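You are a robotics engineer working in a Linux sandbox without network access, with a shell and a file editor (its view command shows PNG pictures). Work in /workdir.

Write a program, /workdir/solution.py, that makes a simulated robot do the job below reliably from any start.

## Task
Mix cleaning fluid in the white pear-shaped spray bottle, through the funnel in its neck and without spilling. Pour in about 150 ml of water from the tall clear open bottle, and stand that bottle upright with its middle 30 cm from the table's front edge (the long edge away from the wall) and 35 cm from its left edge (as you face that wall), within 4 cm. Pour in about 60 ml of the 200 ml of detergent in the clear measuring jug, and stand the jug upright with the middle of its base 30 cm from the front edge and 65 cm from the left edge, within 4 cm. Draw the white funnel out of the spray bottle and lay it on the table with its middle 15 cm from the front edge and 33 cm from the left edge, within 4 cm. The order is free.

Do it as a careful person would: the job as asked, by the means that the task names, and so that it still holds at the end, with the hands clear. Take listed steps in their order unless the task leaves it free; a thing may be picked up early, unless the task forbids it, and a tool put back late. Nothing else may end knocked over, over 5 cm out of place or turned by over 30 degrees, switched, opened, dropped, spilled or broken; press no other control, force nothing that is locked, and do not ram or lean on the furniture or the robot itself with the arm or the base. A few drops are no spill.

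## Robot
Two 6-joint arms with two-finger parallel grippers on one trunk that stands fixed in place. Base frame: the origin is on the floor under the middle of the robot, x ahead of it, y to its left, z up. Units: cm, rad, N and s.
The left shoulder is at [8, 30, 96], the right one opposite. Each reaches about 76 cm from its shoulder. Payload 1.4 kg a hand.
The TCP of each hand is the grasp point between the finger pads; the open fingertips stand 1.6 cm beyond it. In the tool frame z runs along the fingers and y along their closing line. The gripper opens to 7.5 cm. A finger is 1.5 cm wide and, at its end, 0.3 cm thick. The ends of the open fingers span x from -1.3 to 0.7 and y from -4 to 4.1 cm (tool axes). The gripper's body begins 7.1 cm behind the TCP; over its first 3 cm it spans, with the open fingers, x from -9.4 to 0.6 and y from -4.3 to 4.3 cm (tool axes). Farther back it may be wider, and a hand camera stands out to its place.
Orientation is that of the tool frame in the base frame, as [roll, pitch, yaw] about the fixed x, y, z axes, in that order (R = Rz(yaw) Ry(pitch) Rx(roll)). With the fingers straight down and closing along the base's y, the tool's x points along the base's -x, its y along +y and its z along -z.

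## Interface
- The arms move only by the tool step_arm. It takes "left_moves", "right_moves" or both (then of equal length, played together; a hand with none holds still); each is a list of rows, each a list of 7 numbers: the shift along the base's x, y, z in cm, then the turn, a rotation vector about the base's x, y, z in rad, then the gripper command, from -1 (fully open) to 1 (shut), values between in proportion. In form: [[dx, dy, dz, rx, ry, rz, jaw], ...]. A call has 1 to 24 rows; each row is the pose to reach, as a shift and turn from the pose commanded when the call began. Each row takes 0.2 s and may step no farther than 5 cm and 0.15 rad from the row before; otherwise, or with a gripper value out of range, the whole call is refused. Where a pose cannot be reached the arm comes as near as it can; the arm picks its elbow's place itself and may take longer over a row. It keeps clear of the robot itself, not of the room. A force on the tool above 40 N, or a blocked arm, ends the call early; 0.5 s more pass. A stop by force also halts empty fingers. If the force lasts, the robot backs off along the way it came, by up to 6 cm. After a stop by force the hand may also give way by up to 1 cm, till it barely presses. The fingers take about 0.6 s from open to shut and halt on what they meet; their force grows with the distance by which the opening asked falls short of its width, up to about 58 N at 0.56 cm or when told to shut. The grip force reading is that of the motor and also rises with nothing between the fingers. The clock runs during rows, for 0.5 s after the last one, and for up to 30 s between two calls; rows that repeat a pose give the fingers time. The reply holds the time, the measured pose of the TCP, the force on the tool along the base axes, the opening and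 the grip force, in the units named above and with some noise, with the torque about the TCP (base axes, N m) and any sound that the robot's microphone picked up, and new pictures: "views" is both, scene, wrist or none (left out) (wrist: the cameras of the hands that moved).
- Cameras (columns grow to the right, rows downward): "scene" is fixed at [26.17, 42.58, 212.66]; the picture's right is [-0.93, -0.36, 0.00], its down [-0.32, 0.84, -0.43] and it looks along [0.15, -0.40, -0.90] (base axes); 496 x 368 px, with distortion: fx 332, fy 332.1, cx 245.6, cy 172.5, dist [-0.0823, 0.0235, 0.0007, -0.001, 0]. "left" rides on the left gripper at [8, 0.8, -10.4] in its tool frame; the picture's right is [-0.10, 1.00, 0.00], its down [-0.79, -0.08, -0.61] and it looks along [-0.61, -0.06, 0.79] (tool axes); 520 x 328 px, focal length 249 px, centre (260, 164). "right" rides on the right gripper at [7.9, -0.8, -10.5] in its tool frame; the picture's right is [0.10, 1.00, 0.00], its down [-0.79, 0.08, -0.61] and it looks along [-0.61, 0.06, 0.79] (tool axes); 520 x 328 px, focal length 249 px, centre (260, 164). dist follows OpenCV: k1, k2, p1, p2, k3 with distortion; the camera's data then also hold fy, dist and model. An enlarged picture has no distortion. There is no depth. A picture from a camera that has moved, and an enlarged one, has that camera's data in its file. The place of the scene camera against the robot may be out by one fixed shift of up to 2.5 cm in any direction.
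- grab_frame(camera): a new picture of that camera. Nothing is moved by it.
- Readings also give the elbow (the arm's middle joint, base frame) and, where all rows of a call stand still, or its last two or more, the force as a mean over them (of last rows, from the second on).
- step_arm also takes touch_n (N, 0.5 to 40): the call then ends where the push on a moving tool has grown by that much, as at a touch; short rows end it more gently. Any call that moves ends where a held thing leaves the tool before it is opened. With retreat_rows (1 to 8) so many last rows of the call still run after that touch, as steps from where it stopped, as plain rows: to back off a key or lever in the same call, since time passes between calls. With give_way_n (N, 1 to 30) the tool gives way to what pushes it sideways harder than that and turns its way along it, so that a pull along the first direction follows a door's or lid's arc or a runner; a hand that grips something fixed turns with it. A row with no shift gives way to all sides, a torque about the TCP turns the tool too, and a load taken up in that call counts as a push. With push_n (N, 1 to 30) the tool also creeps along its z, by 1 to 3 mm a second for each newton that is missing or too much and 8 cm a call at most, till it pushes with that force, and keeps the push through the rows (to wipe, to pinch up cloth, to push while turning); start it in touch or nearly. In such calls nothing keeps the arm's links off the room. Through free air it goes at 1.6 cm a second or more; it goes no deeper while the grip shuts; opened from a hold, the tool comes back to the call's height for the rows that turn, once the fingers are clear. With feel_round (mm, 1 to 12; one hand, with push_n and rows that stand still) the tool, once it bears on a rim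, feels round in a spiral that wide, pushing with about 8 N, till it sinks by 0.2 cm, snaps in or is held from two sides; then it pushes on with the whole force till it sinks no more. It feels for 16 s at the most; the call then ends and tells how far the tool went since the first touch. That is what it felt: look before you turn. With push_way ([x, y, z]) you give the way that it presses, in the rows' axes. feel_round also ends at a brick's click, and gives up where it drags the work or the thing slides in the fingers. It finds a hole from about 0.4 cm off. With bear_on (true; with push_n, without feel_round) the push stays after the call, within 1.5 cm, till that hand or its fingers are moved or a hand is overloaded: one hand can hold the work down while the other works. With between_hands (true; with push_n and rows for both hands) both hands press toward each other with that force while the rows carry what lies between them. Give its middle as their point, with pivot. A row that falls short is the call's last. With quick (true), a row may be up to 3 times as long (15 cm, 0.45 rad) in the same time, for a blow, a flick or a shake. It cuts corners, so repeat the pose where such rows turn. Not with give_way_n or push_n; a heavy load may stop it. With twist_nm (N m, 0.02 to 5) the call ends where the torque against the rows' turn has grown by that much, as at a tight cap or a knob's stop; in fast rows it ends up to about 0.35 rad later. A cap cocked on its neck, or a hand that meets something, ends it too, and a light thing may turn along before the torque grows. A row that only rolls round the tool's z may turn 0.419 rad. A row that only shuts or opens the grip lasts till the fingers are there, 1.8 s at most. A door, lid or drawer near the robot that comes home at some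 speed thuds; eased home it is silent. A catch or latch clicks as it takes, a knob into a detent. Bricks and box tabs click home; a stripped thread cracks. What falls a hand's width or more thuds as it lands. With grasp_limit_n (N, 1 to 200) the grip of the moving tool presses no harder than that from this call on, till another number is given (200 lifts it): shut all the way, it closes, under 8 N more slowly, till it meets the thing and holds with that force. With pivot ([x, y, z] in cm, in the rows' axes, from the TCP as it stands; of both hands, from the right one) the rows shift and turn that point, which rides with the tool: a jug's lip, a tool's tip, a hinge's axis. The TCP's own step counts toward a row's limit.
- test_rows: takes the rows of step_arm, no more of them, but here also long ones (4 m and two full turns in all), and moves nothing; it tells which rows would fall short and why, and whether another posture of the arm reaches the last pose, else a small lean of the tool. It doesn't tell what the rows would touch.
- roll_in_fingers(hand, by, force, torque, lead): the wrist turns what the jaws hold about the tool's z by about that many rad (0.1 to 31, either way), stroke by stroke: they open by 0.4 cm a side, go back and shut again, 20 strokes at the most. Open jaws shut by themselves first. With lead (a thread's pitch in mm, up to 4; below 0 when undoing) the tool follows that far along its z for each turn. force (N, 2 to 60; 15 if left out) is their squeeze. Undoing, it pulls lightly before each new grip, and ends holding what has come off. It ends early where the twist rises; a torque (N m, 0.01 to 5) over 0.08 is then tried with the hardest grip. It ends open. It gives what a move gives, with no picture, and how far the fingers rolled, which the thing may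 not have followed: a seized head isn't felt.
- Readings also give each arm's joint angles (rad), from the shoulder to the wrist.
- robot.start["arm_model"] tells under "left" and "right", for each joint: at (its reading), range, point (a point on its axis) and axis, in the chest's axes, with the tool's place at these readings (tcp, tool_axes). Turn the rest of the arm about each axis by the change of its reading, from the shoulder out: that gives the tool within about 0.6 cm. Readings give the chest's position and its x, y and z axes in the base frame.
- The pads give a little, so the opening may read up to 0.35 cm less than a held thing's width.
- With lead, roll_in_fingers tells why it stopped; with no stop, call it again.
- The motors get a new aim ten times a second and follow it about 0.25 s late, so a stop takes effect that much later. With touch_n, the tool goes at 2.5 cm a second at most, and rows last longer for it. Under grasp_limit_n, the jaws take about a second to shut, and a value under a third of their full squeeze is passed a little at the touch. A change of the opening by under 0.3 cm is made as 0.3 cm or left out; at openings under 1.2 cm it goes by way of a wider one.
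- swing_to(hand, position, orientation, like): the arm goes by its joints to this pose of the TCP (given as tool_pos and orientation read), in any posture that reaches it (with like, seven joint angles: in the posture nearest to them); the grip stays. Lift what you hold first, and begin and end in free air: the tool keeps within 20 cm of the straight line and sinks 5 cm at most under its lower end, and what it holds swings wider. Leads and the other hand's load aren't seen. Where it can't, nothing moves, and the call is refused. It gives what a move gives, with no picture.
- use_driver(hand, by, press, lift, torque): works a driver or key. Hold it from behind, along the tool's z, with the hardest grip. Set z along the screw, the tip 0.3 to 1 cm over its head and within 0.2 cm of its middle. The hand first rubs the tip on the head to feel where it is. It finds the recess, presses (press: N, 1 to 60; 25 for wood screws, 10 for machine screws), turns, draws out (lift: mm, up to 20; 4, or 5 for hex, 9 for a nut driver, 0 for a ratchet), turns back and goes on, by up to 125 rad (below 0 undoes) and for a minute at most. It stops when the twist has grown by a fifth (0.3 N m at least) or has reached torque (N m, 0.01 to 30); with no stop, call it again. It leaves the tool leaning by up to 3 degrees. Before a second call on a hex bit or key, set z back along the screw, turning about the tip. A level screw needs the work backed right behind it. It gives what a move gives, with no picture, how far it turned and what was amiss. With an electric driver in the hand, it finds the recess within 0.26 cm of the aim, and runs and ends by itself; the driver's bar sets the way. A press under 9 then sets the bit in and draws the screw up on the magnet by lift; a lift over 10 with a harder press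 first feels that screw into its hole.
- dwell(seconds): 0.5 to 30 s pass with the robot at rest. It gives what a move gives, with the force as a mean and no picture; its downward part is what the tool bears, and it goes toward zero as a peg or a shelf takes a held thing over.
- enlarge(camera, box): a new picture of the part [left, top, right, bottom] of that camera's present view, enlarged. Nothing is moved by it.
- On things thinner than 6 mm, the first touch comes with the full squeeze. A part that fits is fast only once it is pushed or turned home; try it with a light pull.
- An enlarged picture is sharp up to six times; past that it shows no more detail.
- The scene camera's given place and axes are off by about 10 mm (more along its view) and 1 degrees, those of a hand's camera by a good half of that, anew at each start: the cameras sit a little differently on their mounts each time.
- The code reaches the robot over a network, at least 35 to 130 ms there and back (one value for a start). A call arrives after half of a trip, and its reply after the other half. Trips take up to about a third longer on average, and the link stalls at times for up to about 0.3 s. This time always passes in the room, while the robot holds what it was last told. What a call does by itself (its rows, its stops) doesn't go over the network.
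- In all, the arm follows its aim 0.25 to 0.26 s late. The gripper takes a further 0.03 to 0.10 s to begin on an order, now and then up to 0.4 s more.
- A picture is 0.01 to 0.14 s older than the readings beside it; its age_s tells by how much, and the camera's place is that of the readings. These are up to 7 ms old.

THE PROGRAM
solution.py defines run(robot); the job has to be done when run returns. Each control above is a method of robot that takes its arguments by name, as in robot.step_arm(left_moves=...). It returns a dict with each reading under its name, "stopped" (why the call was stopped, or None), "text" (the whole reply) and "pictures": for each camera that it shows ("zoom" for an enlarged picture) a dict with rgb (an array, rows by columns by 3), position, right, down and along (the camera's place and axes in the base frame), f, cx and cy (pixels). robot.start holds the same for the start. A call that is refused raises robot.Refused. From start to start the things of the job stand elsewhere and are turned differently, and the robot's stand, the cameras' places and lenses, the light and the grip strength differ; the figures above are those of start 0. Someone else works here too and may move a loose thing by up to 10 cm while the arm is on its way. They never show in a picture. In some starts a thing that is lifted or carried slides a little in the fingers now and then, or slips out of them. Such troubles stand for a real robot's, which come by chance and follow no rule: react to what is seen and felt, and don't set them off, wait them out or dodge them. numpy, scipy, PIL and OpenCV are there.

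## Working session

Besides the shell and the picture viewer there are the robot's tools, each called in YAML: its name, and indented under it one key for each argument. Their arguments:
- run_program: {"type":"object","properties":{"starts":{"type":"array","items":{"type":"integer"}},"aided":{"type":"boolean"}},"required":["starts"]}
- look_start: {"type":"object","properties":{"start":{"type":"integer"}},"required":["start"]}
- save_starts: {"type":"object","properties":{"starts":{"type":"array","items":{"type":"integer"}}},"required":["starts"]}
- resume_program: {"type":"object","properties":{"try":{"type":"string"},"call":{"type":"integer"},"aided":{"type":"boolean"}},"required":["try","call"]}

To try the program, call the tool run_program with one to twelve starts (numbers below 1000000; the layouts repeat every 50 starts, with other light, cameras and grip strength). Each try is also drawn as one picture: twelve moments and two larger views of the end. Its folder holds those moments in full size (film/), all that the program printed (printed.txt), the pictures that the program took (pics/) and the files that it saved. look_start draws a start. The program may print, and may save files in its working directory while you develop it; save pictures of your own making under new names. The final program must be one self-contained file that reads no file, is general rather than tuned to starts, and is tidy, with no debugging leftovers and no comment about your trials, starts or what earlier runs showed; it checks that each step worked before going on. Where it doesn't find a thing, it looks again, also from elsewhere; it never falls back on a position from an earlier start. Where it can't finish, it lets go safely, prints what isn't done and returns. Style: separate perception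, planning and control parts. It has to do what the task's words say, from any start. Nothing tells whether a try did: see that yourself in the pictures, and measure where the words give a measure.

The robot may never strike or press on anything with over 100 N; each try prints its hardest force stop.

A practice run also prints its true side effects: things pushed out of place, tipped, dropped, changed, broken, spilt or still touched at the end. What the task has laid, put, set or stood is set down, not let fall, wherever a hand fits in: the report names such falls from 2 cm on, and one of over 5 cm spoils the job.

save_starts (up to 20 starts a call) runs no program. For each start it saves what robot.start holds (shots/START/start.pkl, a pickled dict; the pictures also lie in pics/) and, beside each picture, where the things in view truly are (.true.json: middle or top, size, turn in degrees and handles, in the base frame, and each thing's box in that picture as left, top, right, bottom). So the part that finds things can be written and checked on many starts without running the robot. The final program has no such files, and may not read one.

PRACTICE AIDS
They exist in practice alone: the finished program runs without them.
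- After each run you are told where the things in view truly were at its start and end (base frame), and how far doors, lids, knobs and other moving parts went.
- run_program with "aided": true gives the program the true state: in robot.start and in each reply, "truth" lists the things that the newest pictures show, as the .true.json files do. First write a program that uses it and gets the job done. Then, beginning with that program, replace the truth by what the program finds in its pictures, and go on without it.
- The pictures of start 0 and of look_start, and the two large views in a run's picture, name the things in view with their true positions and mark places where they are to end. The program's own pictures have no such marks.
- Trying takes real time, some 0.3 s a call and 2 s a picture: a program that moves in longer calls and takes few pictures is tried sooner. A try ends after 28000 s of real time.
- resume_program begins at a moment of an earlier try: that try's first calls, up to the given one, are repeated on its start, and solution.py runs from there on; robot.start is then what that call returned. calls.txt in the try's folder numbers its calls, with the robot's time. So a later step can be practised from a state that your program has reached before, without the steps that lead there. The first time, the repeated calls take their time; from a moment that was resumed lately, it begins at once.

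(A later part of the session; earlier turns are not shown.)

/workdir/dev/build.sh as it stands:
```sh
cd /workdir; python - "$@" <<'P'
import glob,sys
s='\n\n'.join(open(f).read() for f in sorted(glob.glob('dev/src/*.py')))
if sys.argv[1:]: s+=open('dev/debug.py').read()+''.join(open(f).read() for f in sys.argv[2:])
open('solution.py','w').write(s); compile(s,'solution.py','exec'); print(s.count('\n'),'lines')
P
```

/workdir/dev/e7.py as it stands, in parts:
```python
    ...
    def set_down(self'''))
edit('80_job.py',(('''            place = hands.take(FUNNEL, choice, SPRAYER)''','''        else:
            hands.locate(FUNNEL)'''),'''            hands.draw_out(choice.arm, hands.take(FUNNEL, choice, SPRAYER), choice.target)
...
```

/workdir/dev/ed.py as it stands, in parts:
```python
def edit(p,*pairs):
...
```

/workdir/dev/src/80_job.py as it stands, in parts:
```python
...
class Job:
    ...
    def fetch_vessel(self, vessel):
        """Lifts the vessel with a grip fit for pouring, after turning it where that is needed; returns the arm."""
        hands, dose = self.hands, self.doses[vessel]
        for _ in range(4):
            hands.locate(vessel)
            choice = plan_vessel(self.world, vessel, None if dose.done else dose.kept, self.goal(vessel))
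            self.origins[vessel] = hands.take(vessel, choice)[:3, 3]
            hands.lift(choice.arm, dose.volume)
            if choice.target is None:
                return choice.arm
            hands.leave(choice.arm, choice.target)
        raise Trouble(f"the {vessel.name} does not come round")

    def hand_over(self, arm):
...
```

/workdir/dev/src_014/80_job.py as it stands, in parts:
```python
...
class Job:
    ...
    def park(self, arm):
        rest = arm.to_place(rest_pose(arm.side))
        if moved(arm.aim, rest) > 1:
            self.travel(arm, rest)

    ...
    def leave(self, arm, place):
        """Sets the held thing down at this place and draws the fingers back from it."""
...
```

```bash
cd /workdir; for s in 43 93; do echo == $s; grep -v -E "watch|GAUGE|roll|turnfit" runs/053_start$s/debug.txt | cut -c1-170 | awk '$1>175' | grep -v -E "^ *[0-9.]+ (settle|move)" | head -75; done
```

```text
== 43
194.4   gauge yaws [0, -20, 0, 0]
203.2 DOSE aimed 85.7 85.90526827811628 left 112.9 c0.89 poured 149.1 lag 0.2
221.2 let go left [ 72.2  17.2 103.8] az-9 pitch9 miss [ 0.3 -0.   0.4] [ 0.  -1.4  0.3] trim [ 0.2 -0.2 -0.7] [-0.1  0.   0.3] None
222.4    sprang [-0.  0. -0.] [-0.2  0.1  0.1]
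228.5 plan handle the measuring jug right cost 8.7 [ 56.8 -18.2 105.2] az-9 pitch34
233.8 sight right J #36 q0.64/0.64/0.14 surprise 0.77 bias [-0.3 -2.5 -1.6] [ 0.6  3.7 -0.7]
238.8 sight right J #37 q0.64/0.64/0.60 surprise 0.45 bias [-0.6 -2.8 -1.5] [ 0.9  3.8 -0.7]
242.1 sight right J #38 q0.64/0.64/0.60 surprise 0.30 bias [-0.6 -3.1 -1.4] [ 0.9  3.8 -0.7]
249.2 shut right J 0.7 [ 56.9 -18.3 105.1] az-11 pitch34 off [-0.   0.1 -0.1] [ 0.1 -0.1 -0.6] trim [0.1 0.1 0.3] [ 0.7 -0.2 -0.3]
252.0 drop -0.4 foot believed 95.9 true None #39
263.8 let go right [ 49.7 -13.5 104.3] az64 pitch35 miss [ 0.1  0.1 -0.5] [-0.2  0.3 -0.1] trim [0. 0. 0.] [ 0. -0. -0.] None
265.0    sprang [ 0. -0.  0.] [ 0.   0.  -0.1]
266.9   scene: J q0.85 [ 11.2  -68.05] yaw -96 MOVED [-0.8  0.3  0. ] [0. 0. 0.] #40
266.9 plan handle the measuring jug right cost 19.8 [ 51.4 -10.4 105.2] az25 pitch34
271.0 sight right J #41 q0.63/0.63/0.33 surprise 0.54 bias [-1.2 -3.2 -1.4] [-0.2  3.7  2.4]
276.1 sight right J #42 q0.73/0.73/0.60 surprise 0.43 bias [-0.8 -3.3 -1.5] [0.  3.7 2.4]
281.1 sight right J #43 q0.71/0.71/0.70 surprise 0.44 bias [-1.  -3.1 -1.6] [-0.2  4.   2.1]
283.7 sight right J #44 q0.72/0.72/0.71 surprise 0.29 bias [-0.9 -3.  -1.6] [-0.   3.7  2.4]
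290.7 shut right J 0.57 [ 51.7 -10.2 105.1] az21 pitch34 off [-0.1 -0.1 -0.1] [-0.1  0.2 -0.3] trim [ 0.1  0.3 -0.5] [-0.2  0.2  0.1]
293.7 drop -0.2 foot believed 95.9 true None #45
305.0 let go right [ 54.3  -7.2 105.1] az38 pitch35 miss [-0.3 -0.1  0.3] [0.4 0.6 0.2] trim [-0.1 -0.2  1.5] [ 1.1 -1.  -0. ] None
306.2    sprang [ 0. -0.  0.] [ 0.  -0.   0.1]
308.0   scene: J q0.89 [ 14.68 -63.98] yaw -84 MOVED [-0.8  0.1  0. ] [0. 0. 0.] #46
308.0 TROUBLE no arm has room to handle the measuring jug
313.2 plan handle the measuring jug left cost 5.0 [ 56.5  -2.1 100.7] az5 pitch19
318.1 sight left J #47 q0.69/0.69/0.39 surprise 0.82 bias [-1.8 -2.9  0.7] [-3.  -2.5 -0.4]
323.1 sight left J #48 q0.67/0.67/0.67 surprise 0.12 bias [-1.8 -3.   0.8] [-3.1 -2.6 -0.3]
326.8 sight left J #49 q0.68/0.68/0.64 surprise 0.38 bias [-2.1 -3.2  0.8] [-4.  -3.1 -0.1]
334.6 shut left J 0.96 [ 57.   -2.2 100.8] az3 pitch19 off [0.1 0.1 0.1] [ 0.3 -0.6  0.1] trim [ 0.4  0.  -0. ] [-0.4 -0.5  0.3]
337.7 drop -0.3 foot believed 94.3 true None #50
346.9 stance [-88.  18.] eye [ 19.  -4. 114.]
351.4 sight right S #51 q0.79/0.83/0.30 surprise 0.77 bias [-0.6 -2.5 -1.6] [-2.8  2.9  2.7]
356.8   TURNFIT [-0. -0. -0.] [-0.2  0.  -4.6]
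362.7   move left [ 59.3  23.  127.6] az30 pitch-4 miss [-0.3  2.6 -1.3] [-10.   -0.9   0.1] load [3.73]
370.5   move left [ 59.2  23.1 127.6] az31 pitch-5 miss [-0.2  2.8 -1.3] [-10.   -0.7  -0.6] load [3.73]
374.8 DOSE fill 200.8 c0.98
380.3   move left [ 59.3  19.7 129.6] az30 pitch-11 miss [-0.1  2.  -1.3] [-10.   -1.3  -0.4] load [3.56]
385.6 DOSE aimed 70.7 70.70307691639167 left 193.0 c0.98 poured 7.8 lag 0.8
393.2   move left [ 59.4  19.2 129.9] az29 pitch-12 miss [ 0.1  2.  -1.7] [-9.7 -0.6 -0.1] load [3.48]
398.5 DOSE aimed 73.0 72.95706476655148 left 181.2 c0.97 poured 19.6 lag 1.8
406.5   move left [ 59.4  18.8 130.1] az29 pitch-13 miss [-0.1  2.2 -1.4] [-9.8 -0.7 -0.1] load [3.36]
411.9 DOSE aimed 74.8 74.82682838493537 left 158.2 c0.97 poured 42.6 lag 0.9
417.3   move left [ 59.4  18.9 130.1] az29 pitch-13 miss [-0.   2.2 -1.4] [-9.9 -1.  -0.1] load [3.2]
422.8 DOSE aimed 74.2 74.19633836017945 left 151.0 c0.98 poured 49.8 lag 1.7
429.9   move left [ 59.4  18.8 130.1] az29 pitch-13 miss [ 0.1  2.1 -1.5] [-10.1  -1.1  -0.2] load [3.16]
435.4 DOSE aimed 74.9 74.86914071070781 left 144.9 c0.97 poured 55.9 lag 2.1
441.7   move left [ 59.4  18.7 130.2] az29 pitch-13 miss [-0.1  2.2 -1.3] [-9.9 -1.3 -0. ] load [3.14]
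447.2   move left [ 59.1  25.9 126.1] az31 pitch0 miss [ 0.8 -0.7 -1.6] [0.9 1.5 0.3] load [3.14]
447.2 DOSE aimed 75.0 75.03308352546847 left 138.8 c0.97 poured 62.0 lag 1.8
471.6 let go left [ 55.9  -2.4 101. ] az9 pitch19 miss [-0.1 -0.1  0.5] [-0.2 -0.4 -0.2] trim [ 0. -0. -0.] [0. 0. 0.] None
472.9    sprang [-0.  0. -0.] [0.  0.1 0. ]
478.8 plan handle the measuring jug right cost 2.7 [ 55.8  -2.2 100.7] az9 pitch19
482.7 sight right J #71 q0.63/0.63/0.16 surprise 0.93 bias [-0.5 -3.3 -1.6] [-0.7  4.   1.2]
486.0 sight right J #72 q0.66/0.66/0.65 surprise 0.10 bias [-0.4 -3.3 -1.7] [-1.4  3.9  1.4]
489.7 sight right J #73 q0.69/0.69/0.65 surprise 0.03 bias [-0.5 -3.1 -1.9] [-2.7  4.3  1.9]
496.8 shut right J 0.96 [ 56.6  -2.1 100.7] az6 pitch19 off [0.  0.2 0. ] [ 0.1 -0.8  0.3] trim [ 0.5  0.  -0.3] [ 0.1  0.2 -0.1]
499.4 drop -0.2 foot believed 94.2 true None #74
507.8   weak scene fit W [71.65 17.44] q0.45 #75
515.8 let go right [ 63.6  -9.2 100.4] az70 pitch20 miss [-0.3 -0.  -0.1] [-0.2  1.3  0.1] trim [-0.2 -0.1  1.3] [ 0.5 -0.5  0.3] None
517.2    sprang [0. 0. 0.] [0.1 0.  0.1]
523.1   scene: J q0.90 [ 28.63 -64.76] yaw -19 MOVED [-1.4  0.2  0. ] [0. 0. 0.] #76
523.1 plan draw the funnel left cost 3.1 [ 60.9   9.8 114.2] az-1 pitch19
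527.8 sight left S #77 q0.71/0.71/0.21 surprise 1.12 bias [-2.4 -2.7  1.3] [-2.9 -3.   0.4]
531.9 sight left S #78 q0.69/0.69/0.68 surprise 0.18 bias [-2.4 -2.8  1.3] [-2.8 -2.6  0.4]
535.8 sight left S #79 q0.72/0.72/0.71 surprise 0.32 bias [-2.4 -3.   1.2] [-2.8 -2.   0.3]
542.7 shut left F 0.52 [ 61.2   9.8 114.3] az-2 pitch19 off [ 0.3 -0.   0.1] [-0.1 -0.7 -0.3] trim [ 0.3  0.1 -0.6] [ 0.4  0.4 -0.2]
542.7 held F #80 q0.77/0.77/0.73  
546.3 held F #81 q0.85/0.85/0.84  
554.7 held F #82 q0.80/0.80/0.76  
559.6 let go left [ 57.6  16.3 100.6] az-44 pitch38 miss [ 0.5 -0.1  0.8] [-0.4 -1.9 -0.2] trim [ 0.1 -0.1 -0.9] [ 0.3  0.3 -0.2] None
560.8    sprang [-0.3  0.  -0.6] [0.1 0.7 0.1]
569.5   weak scene fit F [61.58 24.27] q0.86 #83
569.5   scene: F q0.86 [ 15.74 -31.7 ] yaw -68 MOVED [0.6 1.4 0. ] [-3.5 -2.9  2.9] #84
569.5   weak scene fit F [61.35 24.58] q0.85 #85
== 93
190.9 let go left [ 71.5  20.7 103.9] az-10 pitch10 miss [-0.2  0.2  0.4] [ 0.2 -0.  -0.1] trim [-0. -0.  0.] [ 0. -0. -0.] None
192.1    sprang [ 0.  -0.  -0.1] [-0.   0.   0.1]
198.1 plan handle the measuring jug right cost 8.5 [ 56.5 -15.1 105.2] az-9 pitch34
203.4 sight right J #31 q0.62/0.62/0.18 surprise 0.37 bias [-0.5  0.6 -1.6] [-0.2  3.8 -0.9]
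207.3 sight right J #32 q0.61/0.61/0.57 surprise 0.16 bias [-0.6  0.3 -1.5] [ 0.3  3.3 -1. ]
213.8 shut right J 0.59 [ 56.6 -15.1 105.1] az-9 pitch34 off [-0.1  0.  -0.1] [-0.4  0.  -0. ] trim [ 0.2 -0.  -0.1] [ 0.4 -0.2 -0.3]
216.7 drop -0.1 foot believed 96.0 true None #33
227.9 let go right [ 49.2 -10.5 104.3] az65 pitch35 miss [ 0.  -0.  -0.5] [-0.4  0.5 -0.1] trim [ 0. -0. -0.] [ 0. -0. -0.] None
229.1    sprang [0. 0. 0.] [0. 0. 0.]
230.9   scene: J q0.88 [ 10.9  -68.05] yaw -96 MOVED [-1.1  0.4  0. ] [0. 0. 0.] #34
230.9 plan handle the measuring jug right cost 15.3 [ 50.8  -7.2 105.2] az25 pitch34
234.9 sight right J #35 q0.61/0.61/0.29 surprise 0.72 bias [-1.1  0.3 -1.5] [0.4 3.2 1.7]
239.2 sight right J #36 q0.70/0.70/0.50 surprise 0.48 bias [-0.9 -0.1 -1.5] [0.3 3.2 1.7]
242.4 sight right J #37 q0.70/0.70/0.70 surprise 0.03 bias [-0.9 -0.2 -1.5] [0.3 3.2 1.7]
248.6 shut right J 0.59 [ 51.5  -7.1 105.3] az18 pitch34 off [0.1 0.2 0.1] [ 0.2  0.2 -0.4] trim [ 0.1  0.  -0.4] [ 0.1  0.5 -0.1]
251.6 drop 0.1 foot believed 95.9 true None #38
262.3 let go right [ 54.3  -4.1 105.4] az37 pitch34 miss [-0.3 -0.1  0.3] [0.5 0.4 0.4] trim [-0.1 -0.2  1.6] [ 1.  -1.3  0.1] None
263.5    sprang [ 0.  -0.1  0. ] [ 0.1  0.1 -0.1]
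265.3   scene: J q0.93 [ 14.73 -63.84] yaw -84 MOVED [-0.8  0.2 -0. ] [0. 0. 0.] #39
265.3 TROUBLE no arm has room to handle the measuring jug
270.3 plan handle the measuring jug left cost 5.0 [ 56.    1.2 100.7] az7 pitch19
274.9 sight left J #40 q0.75/0.75/0.44 surprise 0.85 bias [-2.   0.2  0.7] [-3.6 -2.6 -0.2]
277.3 sight left J #41 q0.74/0.74/0.74 surprise 0.04 bias [-2.   0.1  0.6] [-3.6 -2.6 -0.3]
282.6 sight left J #42 q0.71/0.71/0.71 surprise 0.31 bias [-2.2 -0.   0.8] [-3.7 -3.2 -0.2]
288.3 shut left J 0.97 [ 56.2   1.2 100.7] az6 pitch19 off [0.  0.1 0. ] [ 0.3 -0.7  0.1] trim [ 0.3  0.1 -0.5] [ 0.2  0.4 -0.1]
291.4 drop -0.0 foot believed 94.0 true None #43
300.7 stance [-88.  18.] eye [ 24.   5. 109.]
305.5 sight right S #44 q0.85/0.88/0.24 surprise 0.42 bias [-0.8  0.5 -1.6] [-2.9  2.4  2.4]
316.7   move left [ 59.5  23.  127.5] az30 pitch-3 miss [-0.1  2.6 -1.5] [-9.8 -0.8 -0. ] load [3.73]
326.2   move left [ 59.4  23.1 127.4] az31 pitch-4 miss [-0.1  2.6 -1.4] [-9.8 -1.2 -0.4] load [3.73]
330.5 DOSE fill 197.7 c0.97
337.7   move left [ 59.6  19.6 129.5] az30 pitch-10 miss [ 0.1  2.  -1.8] [-9.7 -0.8 -0.3] load [3.53]
343.0 DOSE aimed 70.9 70.89674652234356 left 190.8 c0.97 poured 6.9 lag 0.9
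348.2   move left [ 59.6  19.1 129.8] az29 pitch-11 miss [-0.2  2.2 -1.2] [-9.9 -1.2 -0.3] load [3.46]
353.5 DOSE aimed 73.3 73.26206465700835 left 180.8 c0.97 poured 16.9 lag 2.3
359.0   move left [ 59.6  18.6 130. ] az29 pitch-12 miss [-0.1  2.3 -1.2] [-10.1  -0.9  -0.1] load [3.36]
364.5 DOSE aimed 75.3 75.3385166180504 left 161.5 c0.98 poured 36.1 lag 2.1
370.9   move left [ 59.6  18.5 130.1] az29 pitch-12 miss [-0.   2.2 -1.4] [-10.   -0.9   0. ] load [3.2]
376.4 DOSE aimed 75.9 75.93007617863853 left 147.6 c0.98 poured 50.1 lag 2.4
381.6   move left [ 59.6  18.5 130.1] az29 pitch-12 miss [-0.1  2.3 -1.3] [-9.9 -1.1 -0.2] load [3.13]
387.0 DOSE aimed 75.7 75.7489038497864 left 137.9 c0.98 poured 59.8 lag 2.1
411.1 let go left [ 54.2   0.3 100.7] az19 pitch19 miss [ 0.1 -0.4  0.3] [-1.3 -0.8 -0.2] trim [ 0. -0. -0.] [ 0.  0. -0.] None
412.3    sprang [0.  0.1 0. ] [ 0.3  0.1 -0.1]
418.3 plan handle the measuring jug right cost 2.0 [ 54.    0.7 100.7] az20 pitch19
422.2 sight right J #62 q0.66/0.66/0.33 surprise 0.57 bias [-1.   0.2 -1.5] [-1.1  3.6  2.1]
426.0 sight right J #63 q0.69/0.69/0.51 surprise 0.60 bias [-1.5  0.4 -1.9] [-2.1  4.2  2.2]
428.3 sight right J #64 q0.69/0.69/0.65 surprise 0.11 bias [-1.4  0.4 -2. ] [-2.4  4.4  2.4]
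431.8   scene: J q0.86 [ 15.26 -63.91] yaw -72 MOVED [ 0.5 -0.1  0. ] [0. 0. 0.] #65
433.8 shut right J 0.97 [ 54.6   0.7 100.9] az17 pitch19 off [0.1 0.1 0.2] [ 0.  -0.8  0.4] trim [ 0.3 -0.1 -0.1] [-0.3  0.2 -0.2]
436.8 drop 0.3 foot believed 94.1 true None #66
451.0 let go right [ 61.6  -6.2 100.6] az70 pitch20 miss [-0.6 -0.1 -0. ] [0.  1.7 0.1] trim [-0.4 -0.   1.7] [ 0.6 -1.2  0.4] None
452.2    sprang [0.1 0.  0.1] [-0.  -0.6  0.1]
457.8   scene: J q0.87 [ 27.35 -65.43] yaw -27 MOVED [-1.2 -0.4  0. ] [ 0.   0.  -7.3] #67
457.8 plan draw the funnel left cost 3.0 [ 57.8   4.9 114.2] az-37 pitch19
462.5 sight left S #68 q0.67/0.67/0.15 surprise 1.44 bias [-2.8  0.7  1.1] [-3.1 -2.3  0.4]
465.6 sight left S #69 q0.70/0.70/0.70 surprise 0.07 bias [-2.7  0.7  1.1] [-3.  -2.1  0.4]
468.6 sight left S #70 q0.64/0.64/0.56 surprise 0.54 bias [-2.9  0.8  1.1] [-2.9 -1.3  0.5]
473.4 sight left S #71 q0.67/0.67/0.66 surprise 0.18 bias [-2.8  0.7  1. ] [-2.6 -0.6  0.4]
480.5 shut left F 0.53 [ 58.    4.9 114.1] az-37 pitch19 off [ 0.2  0.  -0.1] [ 0.3 -0.5  0. ] trim [ 0.1 -0.2 -0.6] [ 0.5  0.6 -0.3]
480.5 held F #72 q0.82/0.82/0.80  
483.9 held F #73 q0.83/0.83/0.83  
491.8 held F #74 q0.84/0.84/0.76 HOLD [ 0.2 -0.   0.1] [ 1.   1.5 -1.6] 
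496.4 let go left [ 57.8  24.8 100.4] az-14 pitch20 miss [-0.  -0.   0.3] [-0.2 -1.  -0.2] trim [-0.   0.1 -0.8] [ 0.   0.2 -0.3] None
497.6    sprang [ 0.  0. -0.] [0.  0.  0.1]
502.6   weak scene fit F [57.45 17.93] q0.91 #75
502.6   weak scene fit F [57.45 17.93] q0.91 #76
502.6   scene: F q0.91 [ 15.08 -32.83] yaw 64 MOVED [0.6 0.1 0. ] [-0.2 30.8 15.1] #77
```

View /workdir/runs/053_start93/film.png

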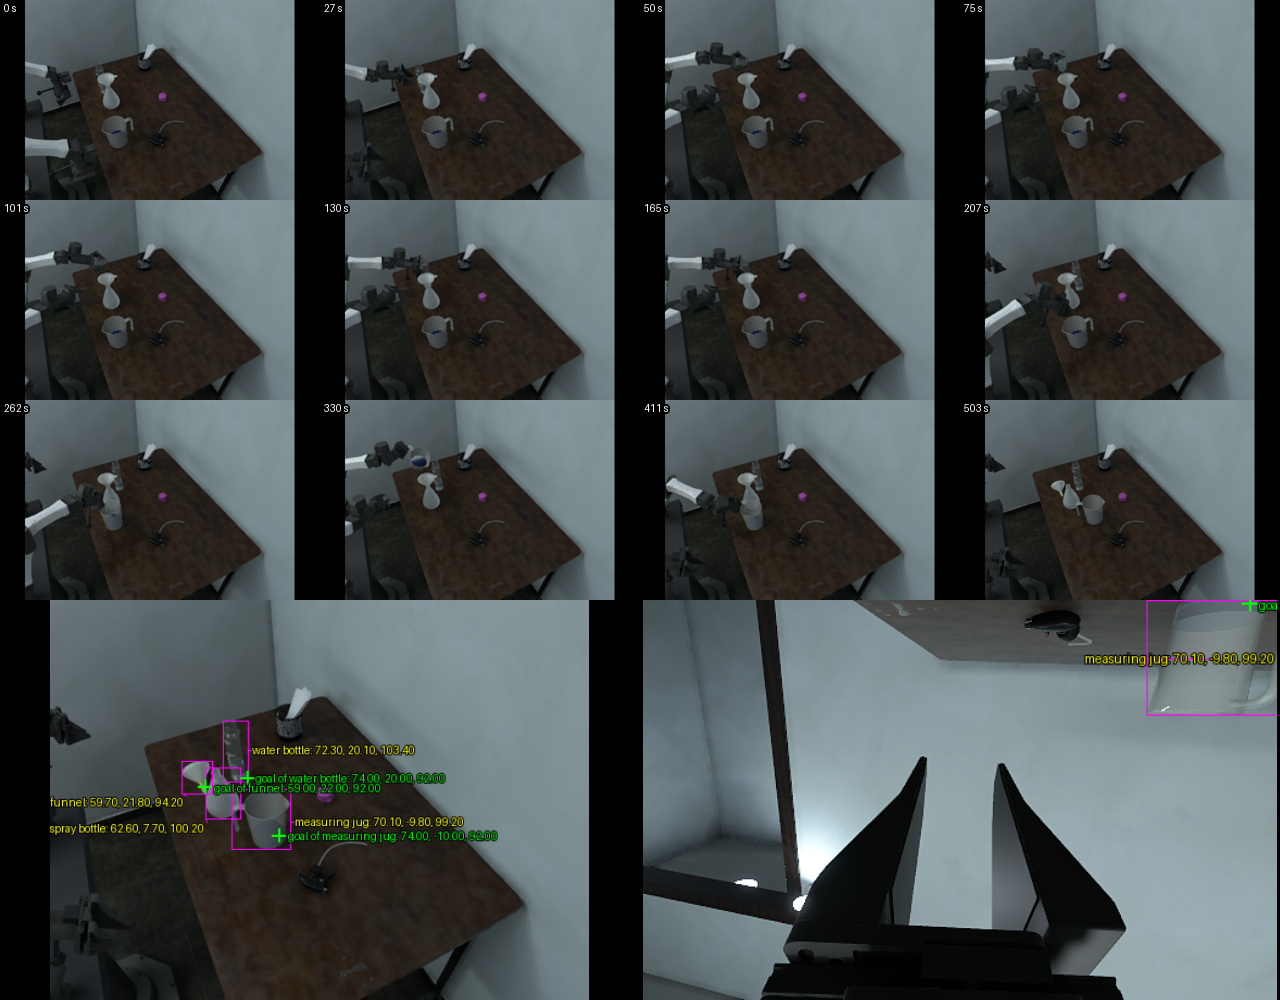

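```bash
cd /workdir/dev; python - <<'E'
from ed import edit
edit('80_job.py',('''            hands.leave(choice.arm, choice.target)
''','''            hands.leave(choice.arm, choice.target)
            hands.park(choice.arm)
'''))
E
cd ..; bash dev/build.sh; cp solution.py /tmp/solution_054.py; rm -rf /tmp/src_054; cp -r dev/src /tmp/src_054; diff /tmp/solution_051.py solution.py; python -c "import solution"; awk 'length>120' solution.py; grep -n -i -E "debug|truth|open\(|pickle|trial|start [0-9]" solution.py; ls -d runs/*_start3[0-9][0-9]* 2>/dev/null
```

```text
2284 lines
1375c1375
<     """The arms and grips with which the vessel can be poured from (if kept is given) and stood at its goal."""
---
>     """The arms and grips with which the vessel can be poured from (if kept is given) and stood at the goal (if any)."""
1378c1378
<             cost = plan_put(world, arm, vessel, grip, goal)[1]
---
>             cost = 0.0 if goal is None else plan_put(world, arm, vessel, grip, goal)[1]
1423a1424,1425
>     if not grips and kept is not None:      # one hand pours, and the other takes it to its goal afterwards
>         grips = list(pouring_grips(world, vessel, kept, None))
2185a2188
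>             arm = self.hand_over(arm)
2209a2213
>             hands.park(choice.arm)
2210a2215,2223
> 
>     def hand_over(self, arm):
>         """If the arm does not reach its vessel's goal, it puts that back for the other; returns the arm that has it."""
>         vessel = arm.held
>         if plan_put(self.world, arm, vessel, arm.grip_with(arm.hold), self.goal(vessel))[1] < 2 * TOO_RISKY:
>             return arm
>         despite_moves(lambda: self.hands.put(arm, self.origins[vessel]))
>         self.hands.park(arm)
>         return self.fetch_vessel(vessel)
```

run_program:
  starts: [543,502,506,511,517,524,529,534,542,544]

```text
start 543: the program ran to its end; ended at 487 s after 433 calls; force stops 0; side effects: none; picture: runs/054_start543/film.png
truly, at the start (base frame, cm): water bottle middle [61.8, 22.1, 103.4], turned -69.0 degrees; spray bottle middle [62.6, 7.7, 100.2], turned 171.0 degrees; brown table top [84.5, -5.0, 92.0], turned -90.0 degrees; measuring jug middle [58.5, -21.3, 99.2], turned 8.0 degrees; funnel middle [63.5, 7.6, 109.4], turned 171.0 degrees; spray head middle [75.3, -32.0, 93.5], turned to -0.0 degrees (shut 0.0, open 360.0)
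truly, at the end (base frame, cm): water bottle middle [72.7, 20.1, 103.4], turned -70.0 degrees; spray bottle middle [62.6, 7.7, 100.2], turned 171.0 degrees; brown table top [84.5, -5.0, 92.0], turned -90.0 degrees; measuring jug middle [70.1, -8.9, 99.2], turned 158.0 degrees; funnel middle [59.6, 21.9, 94.2], turned -163.0 degrees
truly, parts that move: spray head turns from 0 (shut) to 360 (open) degrees: -0 at the start, -0 to -0 on the way, -0 at the end; spray nozzle turns from 0 (shut) to 180 (open) degrees: 90 at the start, 90 to 90 on the way, 90 at the end; spray head trigger turns from 0 (shut) to 20 (open) degrees: -0 at the start, -0 to -0 on the way, -0 at the end; dip tube turns from 0 (shut) to 60 (open) degrees: -0 at the start, -0 to -0 on the way, -0 at the end
Trying again, as the measuring jug slipped in the right hand.
Poured about 151 ml of water.
Poured about 60 ml of detergent.
All done.

start 502: the program ran to its end; ended at 526 s after 453 calls; force stops 0; side effects: none; picture: runs/054_start502/film.png
truly, at the start (base frame, cm): water bottle middle [57.8, 16.1, 103.4], turned 61.0 degrees; spray bottle middle [59.6, -2.3, 100.2], turned -82.0 degrees; brown table top [74.5, -15.0, 92.0], turned -90.0 degrees; measuring jug middle [51.4, -32.3, 99.2], turned 171.0 degrees; funnel middle [59.5, -1.4, 109.4], turned -81.0 degrees; spray head middle [65.3, -42.0, 93.5], turned to -0.0 degrees (shut 0.0, open 360.0)
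truly, at the end (base frame, cm): water bottle middle [64.6, 9.7, 103.4], turned 25.0 degrees; spray bottle middle [59.6, -2.4, 100.2], turned -81.0 degrees; brown table top [74.5, -15.0, 92.0], turned -90.0 degrees; measuring jug middle [65.0, -22.3, 99.2], turned -47.0 degrees; funnel middle [49.3, 11.3, 94.2], turned 48.0 degrees; spray head middle [65.3, -42.0, 93.5], turned to -0.0 degrees (shut 0.0, open 360.0); spray head collar middle [68.1, -39.6, 93.8], turned 130.0 degrees
truly, parts that move: spray head turns from 0 (shut) to 360 (open) degrees: -0 at the start, -0 to -0 on the way, -0 at the end; spray nozzle turns from 0 (shut) to 180 (open) degrees: 90 at the start, 90 to 90 on the way, 90 at the end; spray head trigger turns from 0 (shut) to 20 (open) degrees: -0 at the start, -0 to -0 on the way, -0 at the end; dip tube turns from 0 (shut) to 60 (open) degrees: 0 at the start, 0 to 0 on the way, -0 at the end
Trying again, as the measuring jug turned in the fingers.
Poured about 143 ml of water.
Poured about 59 ml of detergent.
All done.

start 506: the program ran to its end; ended at 728 s after 595 calls; force stops 0; side effects: none; picture: runs/054_start506/film.png
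truly, at the start (base frame, cm): water bottle middle [54.6, 15.3, 103.4], turned -40.0 degrees; spray bottle middle [57.2, -12.5, 100.2], turned 179.0 degrees; brown table top [74.5, -25.0, 92.0], turned -90.0 degrees; measuring jug middle [48.8, -30.8, 99.2], turned -48.0 degrees; funnel middle [58.1, -12.5, 109.4], turned 180.0 degrees; spray head middle [65.3, -52.0, 93.5], turned to -0.0 degrees (shut 0.0, open 360.0)
truly, at the end (base frame, cm): water bottle middle [64.6, -0.1, 103.4], turned -82.0 degrees; spray bottle middle [57.2, -12.5, 100.2], turned 180.0 degrees; brown table top [74.5, -25.0, 92.0], turned -90.0 degrees; measuring jug middle [64.6, -32.2, 99.2], turned -71.0 degrees; funnel middle [49.4, 2.0, 94.2], turned 175.0 degrees; spray head middle [65.3, -52.0, 93.5], turned to -0.0 degrees (shut 0.0, open 360.0); spray head collar middle [68.1, -49.6, 93.8], turned 130.0 degrees
truly, parts that move: spray head turns from 0 (shut) to 360 (open) degrees: -0 at the start, -0 to -0 on the way, -0 at the end; spray head trigger turns from 0 (shut) to 20 (open) degrees: -0 at the start, -0 to -0 on the way, -0 at the end; dip tube turns from 0 (shut) to 60 (open) degrees: -0 at the start, -0 to -0 on the way, -0 at the end; spray nozzle turns from 0 (shut) to 180 (open) degrees: 90 at the start, 90 to 90 on the way, 90 at the end
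Trying again, as the water bottle slid in the fingers.
Trying again, as the water bottle slid in the fingers.
Trying again, as the measuring jug turned in the fingers.
Trying again, as the water bottle slid in the fingers.
Trying again, as the water bottle slid in the fingers.
Poured about 146 ml of water.
Poured about 62 ml of detergent.
All done.

start 511: the program ran to its end; ended at 431 s after 385 calls; force stops 0; side effects: none; picture: runs/054_start511/film.png
truly, at the start (base frame, cm): water bottle middle [55.4, 1.9, 103.4], turned -161.0 degrees; spray bottle middle [56.5, -21.8, 100.2], turned -2.0 degrees; brown table top [74.5, -35.0, 92.0], turned -90.0 degrees; measuring jug middle [48.8, -40.2, 99.2], turned 8.0 degrees; funnel middle [55.6, -21.8, 109.4], turned -2.0 degrees
truly, at the end (base frame, cm): water bottle middle [63.7, -10.1, 103.4], turned 147.0 degrees; spray bottle middle [56.5, -21.7, 100.2], turned -4.0 degrees; brown table top [74.5, -35.0, 92.0], turned -90.0 degrees; measuring jug middle [63.8, -42.4, 99.2], turned -70.0 degrees; funnel middle [49.5, -8.5, 94.2], turned 30.0 degrees
truly, parts that move: spray head turns from 0 (shut) to 360 (open) degrees: -0 at the start, -0 to -0 on the way, -0 at the end; spray head trigger turns from 0 (shut) to 20 (open) degrees: -0 at the start, -0 to -0 on the way, -0 at the end; spray nozzle turns from 0 (shut) to 180 (open) degrees: 90 at the start, 90 to 90 on the way, 90 at the end
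Poured about 154 ml of water.
Poured about 57 ml of detergent.
All done.

start 517: the program ran to its end; ended at 361 s after 304 calls; force stops 0; side effects: none; picture: runs/054_start517/film.png
truly, at the start (base frame, cm): water bottle middle [53.1, 23.5, 103.4], turned 20.0 degrees; spray bottle middle [49.9, -2.1, 100.2], turned -96.0 degrees; brown table top [69.5, -15.0, 92.0], turned -90.0 degrees; measuring jug middle [36.8, -23.0, 99.2], turned -69.0 degrees; funnel middle [50.0, -1.2, 109.4], turned -96.0 degrees; spray head middle [60.3, -42.0, 93.5], turned to -0.0 degrees (shut 0.0, open 360.0); spray head collar middle [63.1, -39.6, 93.8], turned 130.0 degrees; spray head trigger middle [64.6, -43.3, 93.4], turned to -0.0 degrees (shut 0.0, open 20.0)
truly, at the end (base frame, cm): water bottle middle [59.8, 9.5, 103.4], turned -10.0 degrees; spray bottle middle [49.9, -2.1, 100.2], turned -96.0 degrees; measuring jug middle [60.0, -21.9, 99.2], turned -75.0 degrees; funnel middle [45.7, 10.8, 94.5], turned -30.0 degrees; spray head middle [60.3, -42.0, 93.5], turned to -0.0 degrees (shut 0.0, open 360.0); spray head collar middle [63.1, -39.6, 93.8], turned 130.0 degrees; spray head trigger middle [64.6, -43.3, 93.4], turned to -0.0 degrees (shut 0.0, open 20.0)
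truly, parts that move: spray head turns from 0 (shut) to 360 (open) degrees: -0 at the start, -0 to -0 on the way, -0 at the end; spray head trigger turns from 0 (shut) to 20 (open) degrees: -0 at the start, -0 to -0 on the way, -0 at the end; spray nozzle turns from 0 (shut) to 180 (open) degrees: 90 at the start, 90 to 90 on the way, 90 at the end; dip tube turns from 0 (shut) to 60 (open) degrees: -0 at the start, -0 to -0 on the way, -0 at the end; dip tube turns from 0 (shut) to 60 (open) degrees: -0.4 at the start, -0.4 to -0.4 on the way, -0.4 at the end; dip tube turns from 0 (shut) to 60 (open) degrees: -0 at the start, -0 to -0 on the way, -0 at the end
Poured about 145 ml of water.
Poured about 59 ml of detergent.
All done.

start 524: the program ran to its end; ended at 445 s after 378 calls; force stops 0; side effects: none; picture: runs/054_start524/film.png
truly, at the start (base frame, cm): water bottle middle [54.2, 19.2, 103.4], turned -54.0 degrees; spray bottle middle [52.6, -2.1, 100.2], turned 172.0 degrees; brown table top [74.5, -15.0, 92.0], turned -90.0 degrees; measuring jug middle [57.8, -27.8, 99.2], turned -98.0 degrees; funnel middle [53.5, -2.2, 109.4], turned 173.0 degrees; spray head middle [65.3, -42.0, 93.5], turned to -0.0 degrees (shut 0.0, open 360.0)
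truly, at the end (base frame, cm): water bottle middle [64.0, 10.8, 103.4], turned -68.0 degrees; spray bottle middle [52.6, -2.1, 100.2], turned 172.0 degrees; brown table top [74.5, -15.0, 92.0], turned -90.0 degrees; measuring jug middle [64.7, -21.2, 99.2], turned -46.0 degrees; funnel middle [49.0, 12.0, 94.2], turned -162.0 degrees; spray head middle [65.3, -42.0, 93.5], turned to -0.0 degrees (shut 0.0, open 360.0)
truly, parts that move: spray head turns from 0 (shut) to 360 (open) degrees: -0 at the start, -0 to -0 on the way, -0 at the end; spray nozzle turns from 0 (shut) to 180 (open) degrees: 90 at the start, 90 to 90 on the way, 90 at the end; spray head trigger turns from 0 (shut) to 20 (open) degrees: -0 at the start, -0 to -0 on the way, -0 at the end
Trying again, as the water bottle slid in the fingers.
Poured about 155 ml of water.
Poured about 62 ml of detergent.
All done.

start 529: the program ran to its end; ended at 408 s after 356 calls; force stops 0; side effects: none; picture: runs/054_start529/film.png
truly, at the start (base frame, cm): water bottle middle [51.6, 19.3, 103.4], turned -143.0 degrees; spray bottle middle [50.0, 1.0, 100.2], turned -90.0 degrees; brown table top [69.5, -10.0, 92.0], turned -90.0 degrees; measuring jug middle [42.7, -15.0, 99.2], turned 174.0 degrees; funnel middle [50.0, 1.9, 109.4], turned -90.0 degrees; spray head middle [60.3, -37.0, 93.5], turned to -0.0 degrees (shut 0.0, open 360.0); spray head collar middle [63.1, -34.6, 93.8], turned 130.0 degrees; spray head trigger middle [64.6, -38.3, 93.4], turned to -0.0 degrees (shut 0.0, open 20.0)
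truly, at the end (base frame, cm): water bottle middle [59.4, 15.0, 103.4], turned -152.0 degrees; spray bottle middle [50.0, 1.0, 100.2], turned -90.0 degrees; brown table top [69.5, -10.0, 92.0], turned -90.0 degrees; measuring jug middle [59.4, -16.4, 99.2], turned -56.0 degrees; funnel middle [46.3, 16.1, 94.5], turned -22.0 degrees; spray head middle [60.3, -37.0, 93.5], turned to -0.0 degrees (shut 0.0, open 360.0); spray head collar middle [63.1, -34.6, 93.8], turned 130.0 degrees; spray nozzle middle [62.7, -41.2, 93.0], turned to 90.0 degrees (shut 0.0, open 180.0); spray head trigger middle [64.6, -38.3, 93.4], turned to -0.0 degrees (shut 0.0, open 20.0)
truly, parts that move: spray head turns from 0 (shut) to 360 (open) degrees: -0 at the start, -0 to -0 on the way, -0 at the end; spray head trigger turns from 0 (shut) to 20 (open) degrees: -0 at the start, -0 to -0 on the way, -0 at the end; spray nozzle turns from 0 (shut) to 180 (open) degrees: 90 at the start, 90 to 90 on the way, 90 at the end; dip tube turns from 0 (shut) to 60 (open) degrees: -0 at the start, -0 to -0 on the way, -0 at the end
Poured about 148 ml of water.
Poured about 61 ml of detergent.
All done.

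start 534: the program ran to its end; ended at 432 s after 338 calls; force stops 0; side effects: none; picture: runs/054_start534/film.png
truly, at the start (base frame, cm): water bottle middle [57.7, 25.0, 103.4], turned 3.0 degrees; spray bottle middle [55.0, -4.0, 100.2], turned -90.0 degrees; brown table top [74.5, -15.0, 92.0], turned -90.0 degrees; measuring jug middle [54.9, -27.4, 99.2], turned 90.0 degrees; funnel middle [55.0, -3.1, 109.4], turned -90.0 degrees; spray head middle [65.3, -42.0, 93.5], turned to -0.0 degrees (shut 0.0, open 360.0)
truly, at the end (base frame, cm): water bottle middle [64.2, 10.2, 103.4], turned -22.0 degrees; spray bottle middle [54.9, -4.1, 100.2], turned -87.0 degrees; brown table top [74.5, -15.0, 92.0], turned -90.0 degrees; measuring jug middle [64.2, -18.8, 99.2], turned 132.0 degrees; funnel middle [49.3, 11.3, 94.1], turned -23.0 degrees; spray head middle [65.3, -42.0, 93.5], turned to -0.0 degrees (shut 0.0, open 360.0); spray head collar middle [68.1, -39.6, 93.8], turned 130.0 degrees; spray nozzle middle [67.7, -46.2, 93.0], turned to 90.0 degrees (shut 0.0, open 180.0); spray head trigger middle [69.6, -43.3, 93.4], turned to -0.0 degrees (shut 0.0, open 20.0)
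truly, parts that move: spray head turns from 0 (shut) to 360 (open) degrees: -0 at the start, -0 to -0 on the way, -0 at the end; spray nozzle turns from 0 (shut) to 180 (open) degrees: 90 at the start, 90 to 90 on the way, 90 at the end; spray head trigger turns from 0 (shut) to 20 (open) degrees: -0 at the start, -0 to -0 on the way, -0 at the end; dip tube turns from 0 (shut) to 60 (open) degrees: -0 at the start, -0 to -0 on the way, -0 at the end
Poured about 156 ml of water.
Poured about 59 ml of detergent.
All done.

start 542: the program ran to its end; ended at 475 s after 410 calls; force stops 0; side effects: none; picture: runs/054_start542/film.png
truly, at the start (base frame, cm): water bottle middle [55.7, 16.2, 103.4], turned 146.0 degrees; spray bottle middle [55.0, -9.0, 100.2], turned -90.0 degrees; brown table top [74.5, -20.0, 92.0], turned -90.0 degrees; measuring jug middle [52.4, -42.2, 99.2], turned 9.0 degrees; funnel middle [55.0, -8.1, 109.4], turned -90.0 degrees; spray head middle [65.3, -47.0, 93.5], turned to -0.0 degrees (shut 0.0, open 360.0)
truly, at the end (base frame, cm): water bottle middle [64.8, 4.7, 103.4], turned 125.0 degrees; spray bottle middle [55.2, -9.1, 100.2], turned -93.0 degrees; brown table top [74.5, -20.0, 92.0], turned -90.0 degrees; measuring jug middle [65.0, -27.4, 99.2], turned -58.0 degrees; funnel middle [49.2, 6.3, 94.2], turned 24.0 degrees; spray head middle [65.3, -47.0, 93.5], turned to -0.0 degrees (shut 0.0, open 360.0); spray head collar middle [68.1, -44.6, 93.8], turned 130.0 degrees
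truly, parts that move: spray head turns from 0 (shut) to 360 (open) degrees: -0 at the start, -0 to -0 on the way, -0 at the end; spray head trigger turns from 0 (shut) to 20 (open) degrees: -0 at the start, -0 to -0 on the way, -0 at the end; spray nozzle turns from 0 (shut) to 180 (open) degrees: 90 at the start, 90 to 90 on the way, 90 at the end; dip tube turns from 0 (shut) to 60 (open) degrees: -0.4 at the start, -0.4 to -0.4 on the way, -0.4 at the end; dip tube turns from 0 (shut) to 60 (open) degrees: 0 at the start, 0 to 0 on the way, 0 at the end; dip tube turns from 0 (shut) to 60 (open) degrees: -0.4 at the start, -0.4 to -0 on the way, -0 at the end; dip tube turns from 0 (shut) to 60 (open) degrees: -0 at the start, -0 to -0 on the way, -0 at the end; dip tube turns from 0 (shut) to 60 (open) degrees: -0.6 at the start, -0.6 to -0.6 on the way, -0.6 at the end
Trying again, as the measuring jug slipped in the right hand.
Poured about 149 ml of water.
Poured about 58 ml of detergent.
All done.

start 544: the program ran to its end; ended at 535 s after 434 calls; force stops 0; side effects: none; picture: runs/054_start544/film.png
truly, at the start (base frame, cm): water bottle middle [58.1, 21.2, 103.4], turned -65.0 degrees; spray bottle middle [56.7, -1.7, 100.2], turned -89.0 degrees; brown table top [74.5, -15.0, 92.0], turned -90.0 degrees; measuring jug middle [56.3, -28.9, 99.2], turned 6.0 degrees; funnel middle [56.7, -0.8, 109.4], turned -89.0 degrees; spray head middle [65.3, -42.0, 93.5], turned to -0.0 degrees (shut 0.0, open 360.0)
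truly, at the end (base frame, cm): water bottle middle [63.8, 10.7, 103.4], turned -104.0 degrees; spray bottle middle [56.7, -1.7, 100.2], turned -89.0 degrees; brown table top [74.5, -15.0, 92.0], turned -90.0 degrees; measuring jug middle [65.0, -21.9, 99.2], turned -55.0 degrees; funnel middle [50.1, 10.8, 94.5], turned -34.0 degrees; spray head middle [65.3, -42.0, 93.5], turned to -0.0 degrees (shut 0.0, open 360.0); spray head collar middle [68.1, -39.6, 93.8], turned 130.0 degrees; spray head trigger middle [69.6, -43.3, 93.4], turned to -0.0 degrees (shut 0.0, open 20.0)
truly, parts that move: spray head turns from 0 (shut) to 360 (open) degrees: -0 at the start, -0 to -0 on the way, -0 at the end; spray nozzle turns from 0 (shut) to 180 (open) degrees: 90 at the start, 90 to 90 on the way, 90 at the end; spray head trigger turns from 0 (shut) to 20 (open) degrees: -0 at the start, -0 to -0 on the way, -0 at the end; dip tube turns from 0 (shut) to 60 (open) degrees: 0 at the start, 0 to 0 on the way, -0 at the end
Trying again, as the measuring jug turned in the fingers.
Poured about 160 ml of water.
Poured about 58 ml of detergent.
All done.
```

```bash
cd /workdir; cmp solution.py /tmp/solution_054.py && echo "solution.py is the tested build"; python - <<'E'
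import numpy as np
R={543:((84.5,-5),(72.7,20.1),(70.1,-8.9,158),(59.6,21.9)),502:((74.5,-15),(64.6,9.7),(65,-22.3,-47),(49.3,11.3)),
506:((74.5,-25),(64.6,-.1),(64.6,-32.2,-71),(49.4,2)),511:((74.5,-35),(63.7,-10.1),(63.8,-42.4,-70),(49.5,-8.5)),
517:((69.5,-15),(59.8,9.5),(60,-21.9,-75),(45.7,10.8)),524:((74.5,-15),(64,10.8),(64.7,-21.2,-46),(49,12)),
529:((69.5,-10),(59.4,15),(59.4,-16.4,-56),(46.3,16.1)),534:((74.5,-15),(64.2,10.2),(64.2,-18.8,132),(49.3,11.3)),
542:((74.5,-20),(64.8,4.7),(65,-27.4,-58),(49.2,6.3)),544:((74.5,-15),(63.8,10.7),(65,-21.9,-55),(50.1,10.8))}
for k,(c,b,j,f) in R.items():
    c=np.array(c); a=np.array(j[:2])-1.35*np.array([np.cos(np.radians(j[2])),np.sin(np.radians(j[2]))])
    print(k,'bottle %.1f jug %.1f funnel %.1f'%(np.linalg.norm(b-c-(-10.5,25)),np.linalg.norm(a-c-(-10.5,-5)),np.linalg.norm(f-c-(-25.5,27))))
E
```

```text
solution.py is the tested build
543 bottle 1.3 jug 2.7 funnel 0.6
502 bottle 0.7 jug 1.3 funnel 0.8
506 bottle 0.6 jug 0.9 funnel 0.4
511 bottle 0.3 jug 1.3 funnel 0.7
517 bottle 0.9 jug 0.9 funnel 2.1
524 bottle 0.8 jug 0.3 funnel 0.0
529 bottle 0.4 jug 0.5 funnel 2.5
534 bottle 0.3 jug 1.1 funnel 0.8
542 bottle 0.9 jug 1.3 funnel 0.7
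544 bottle 0.7 jug 0.8 funnel 1.6
```

View /workdir/runs/054_start506/film.png

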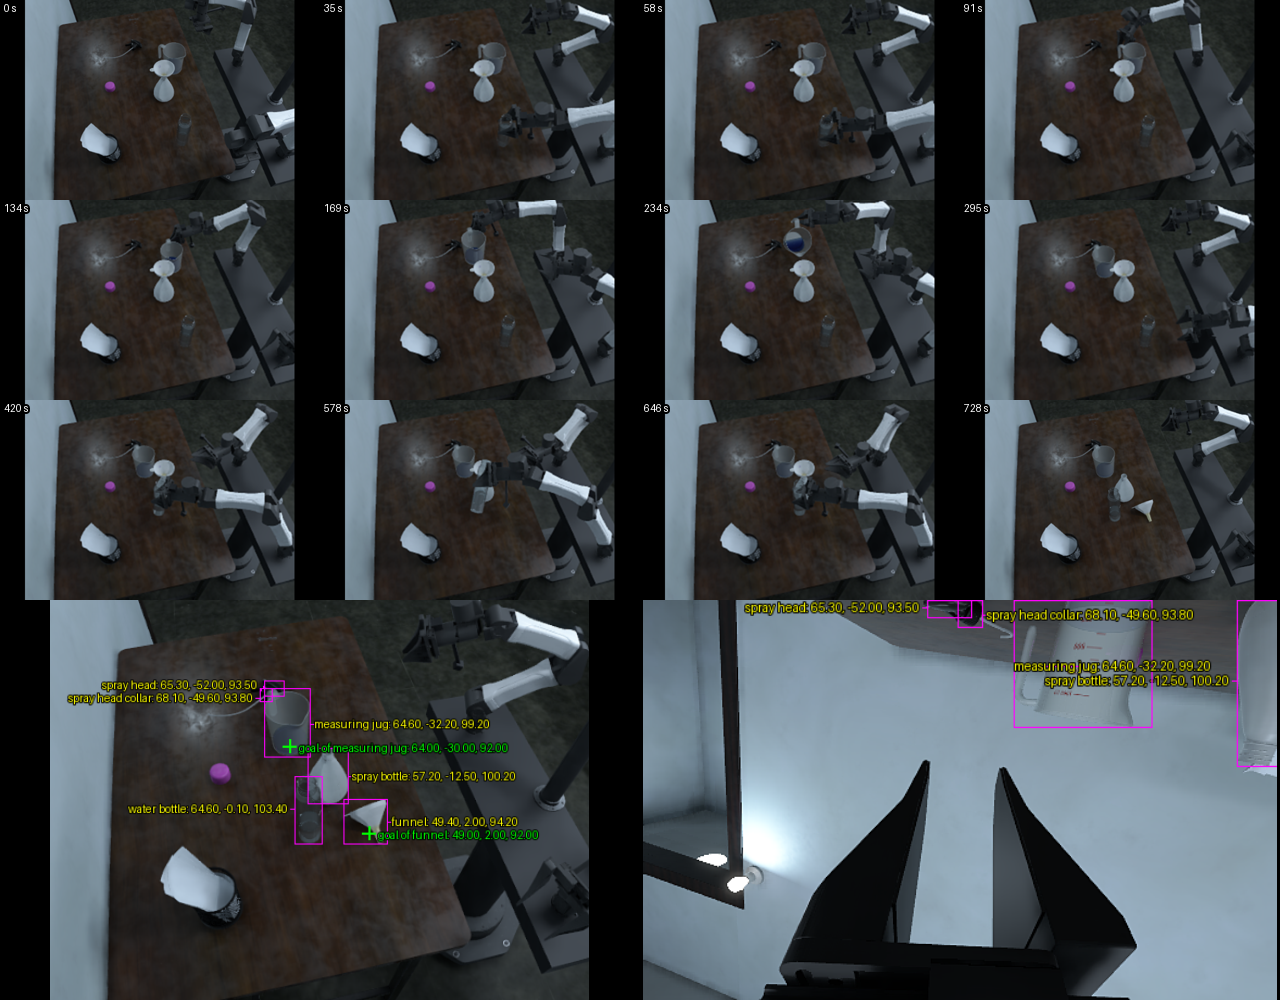

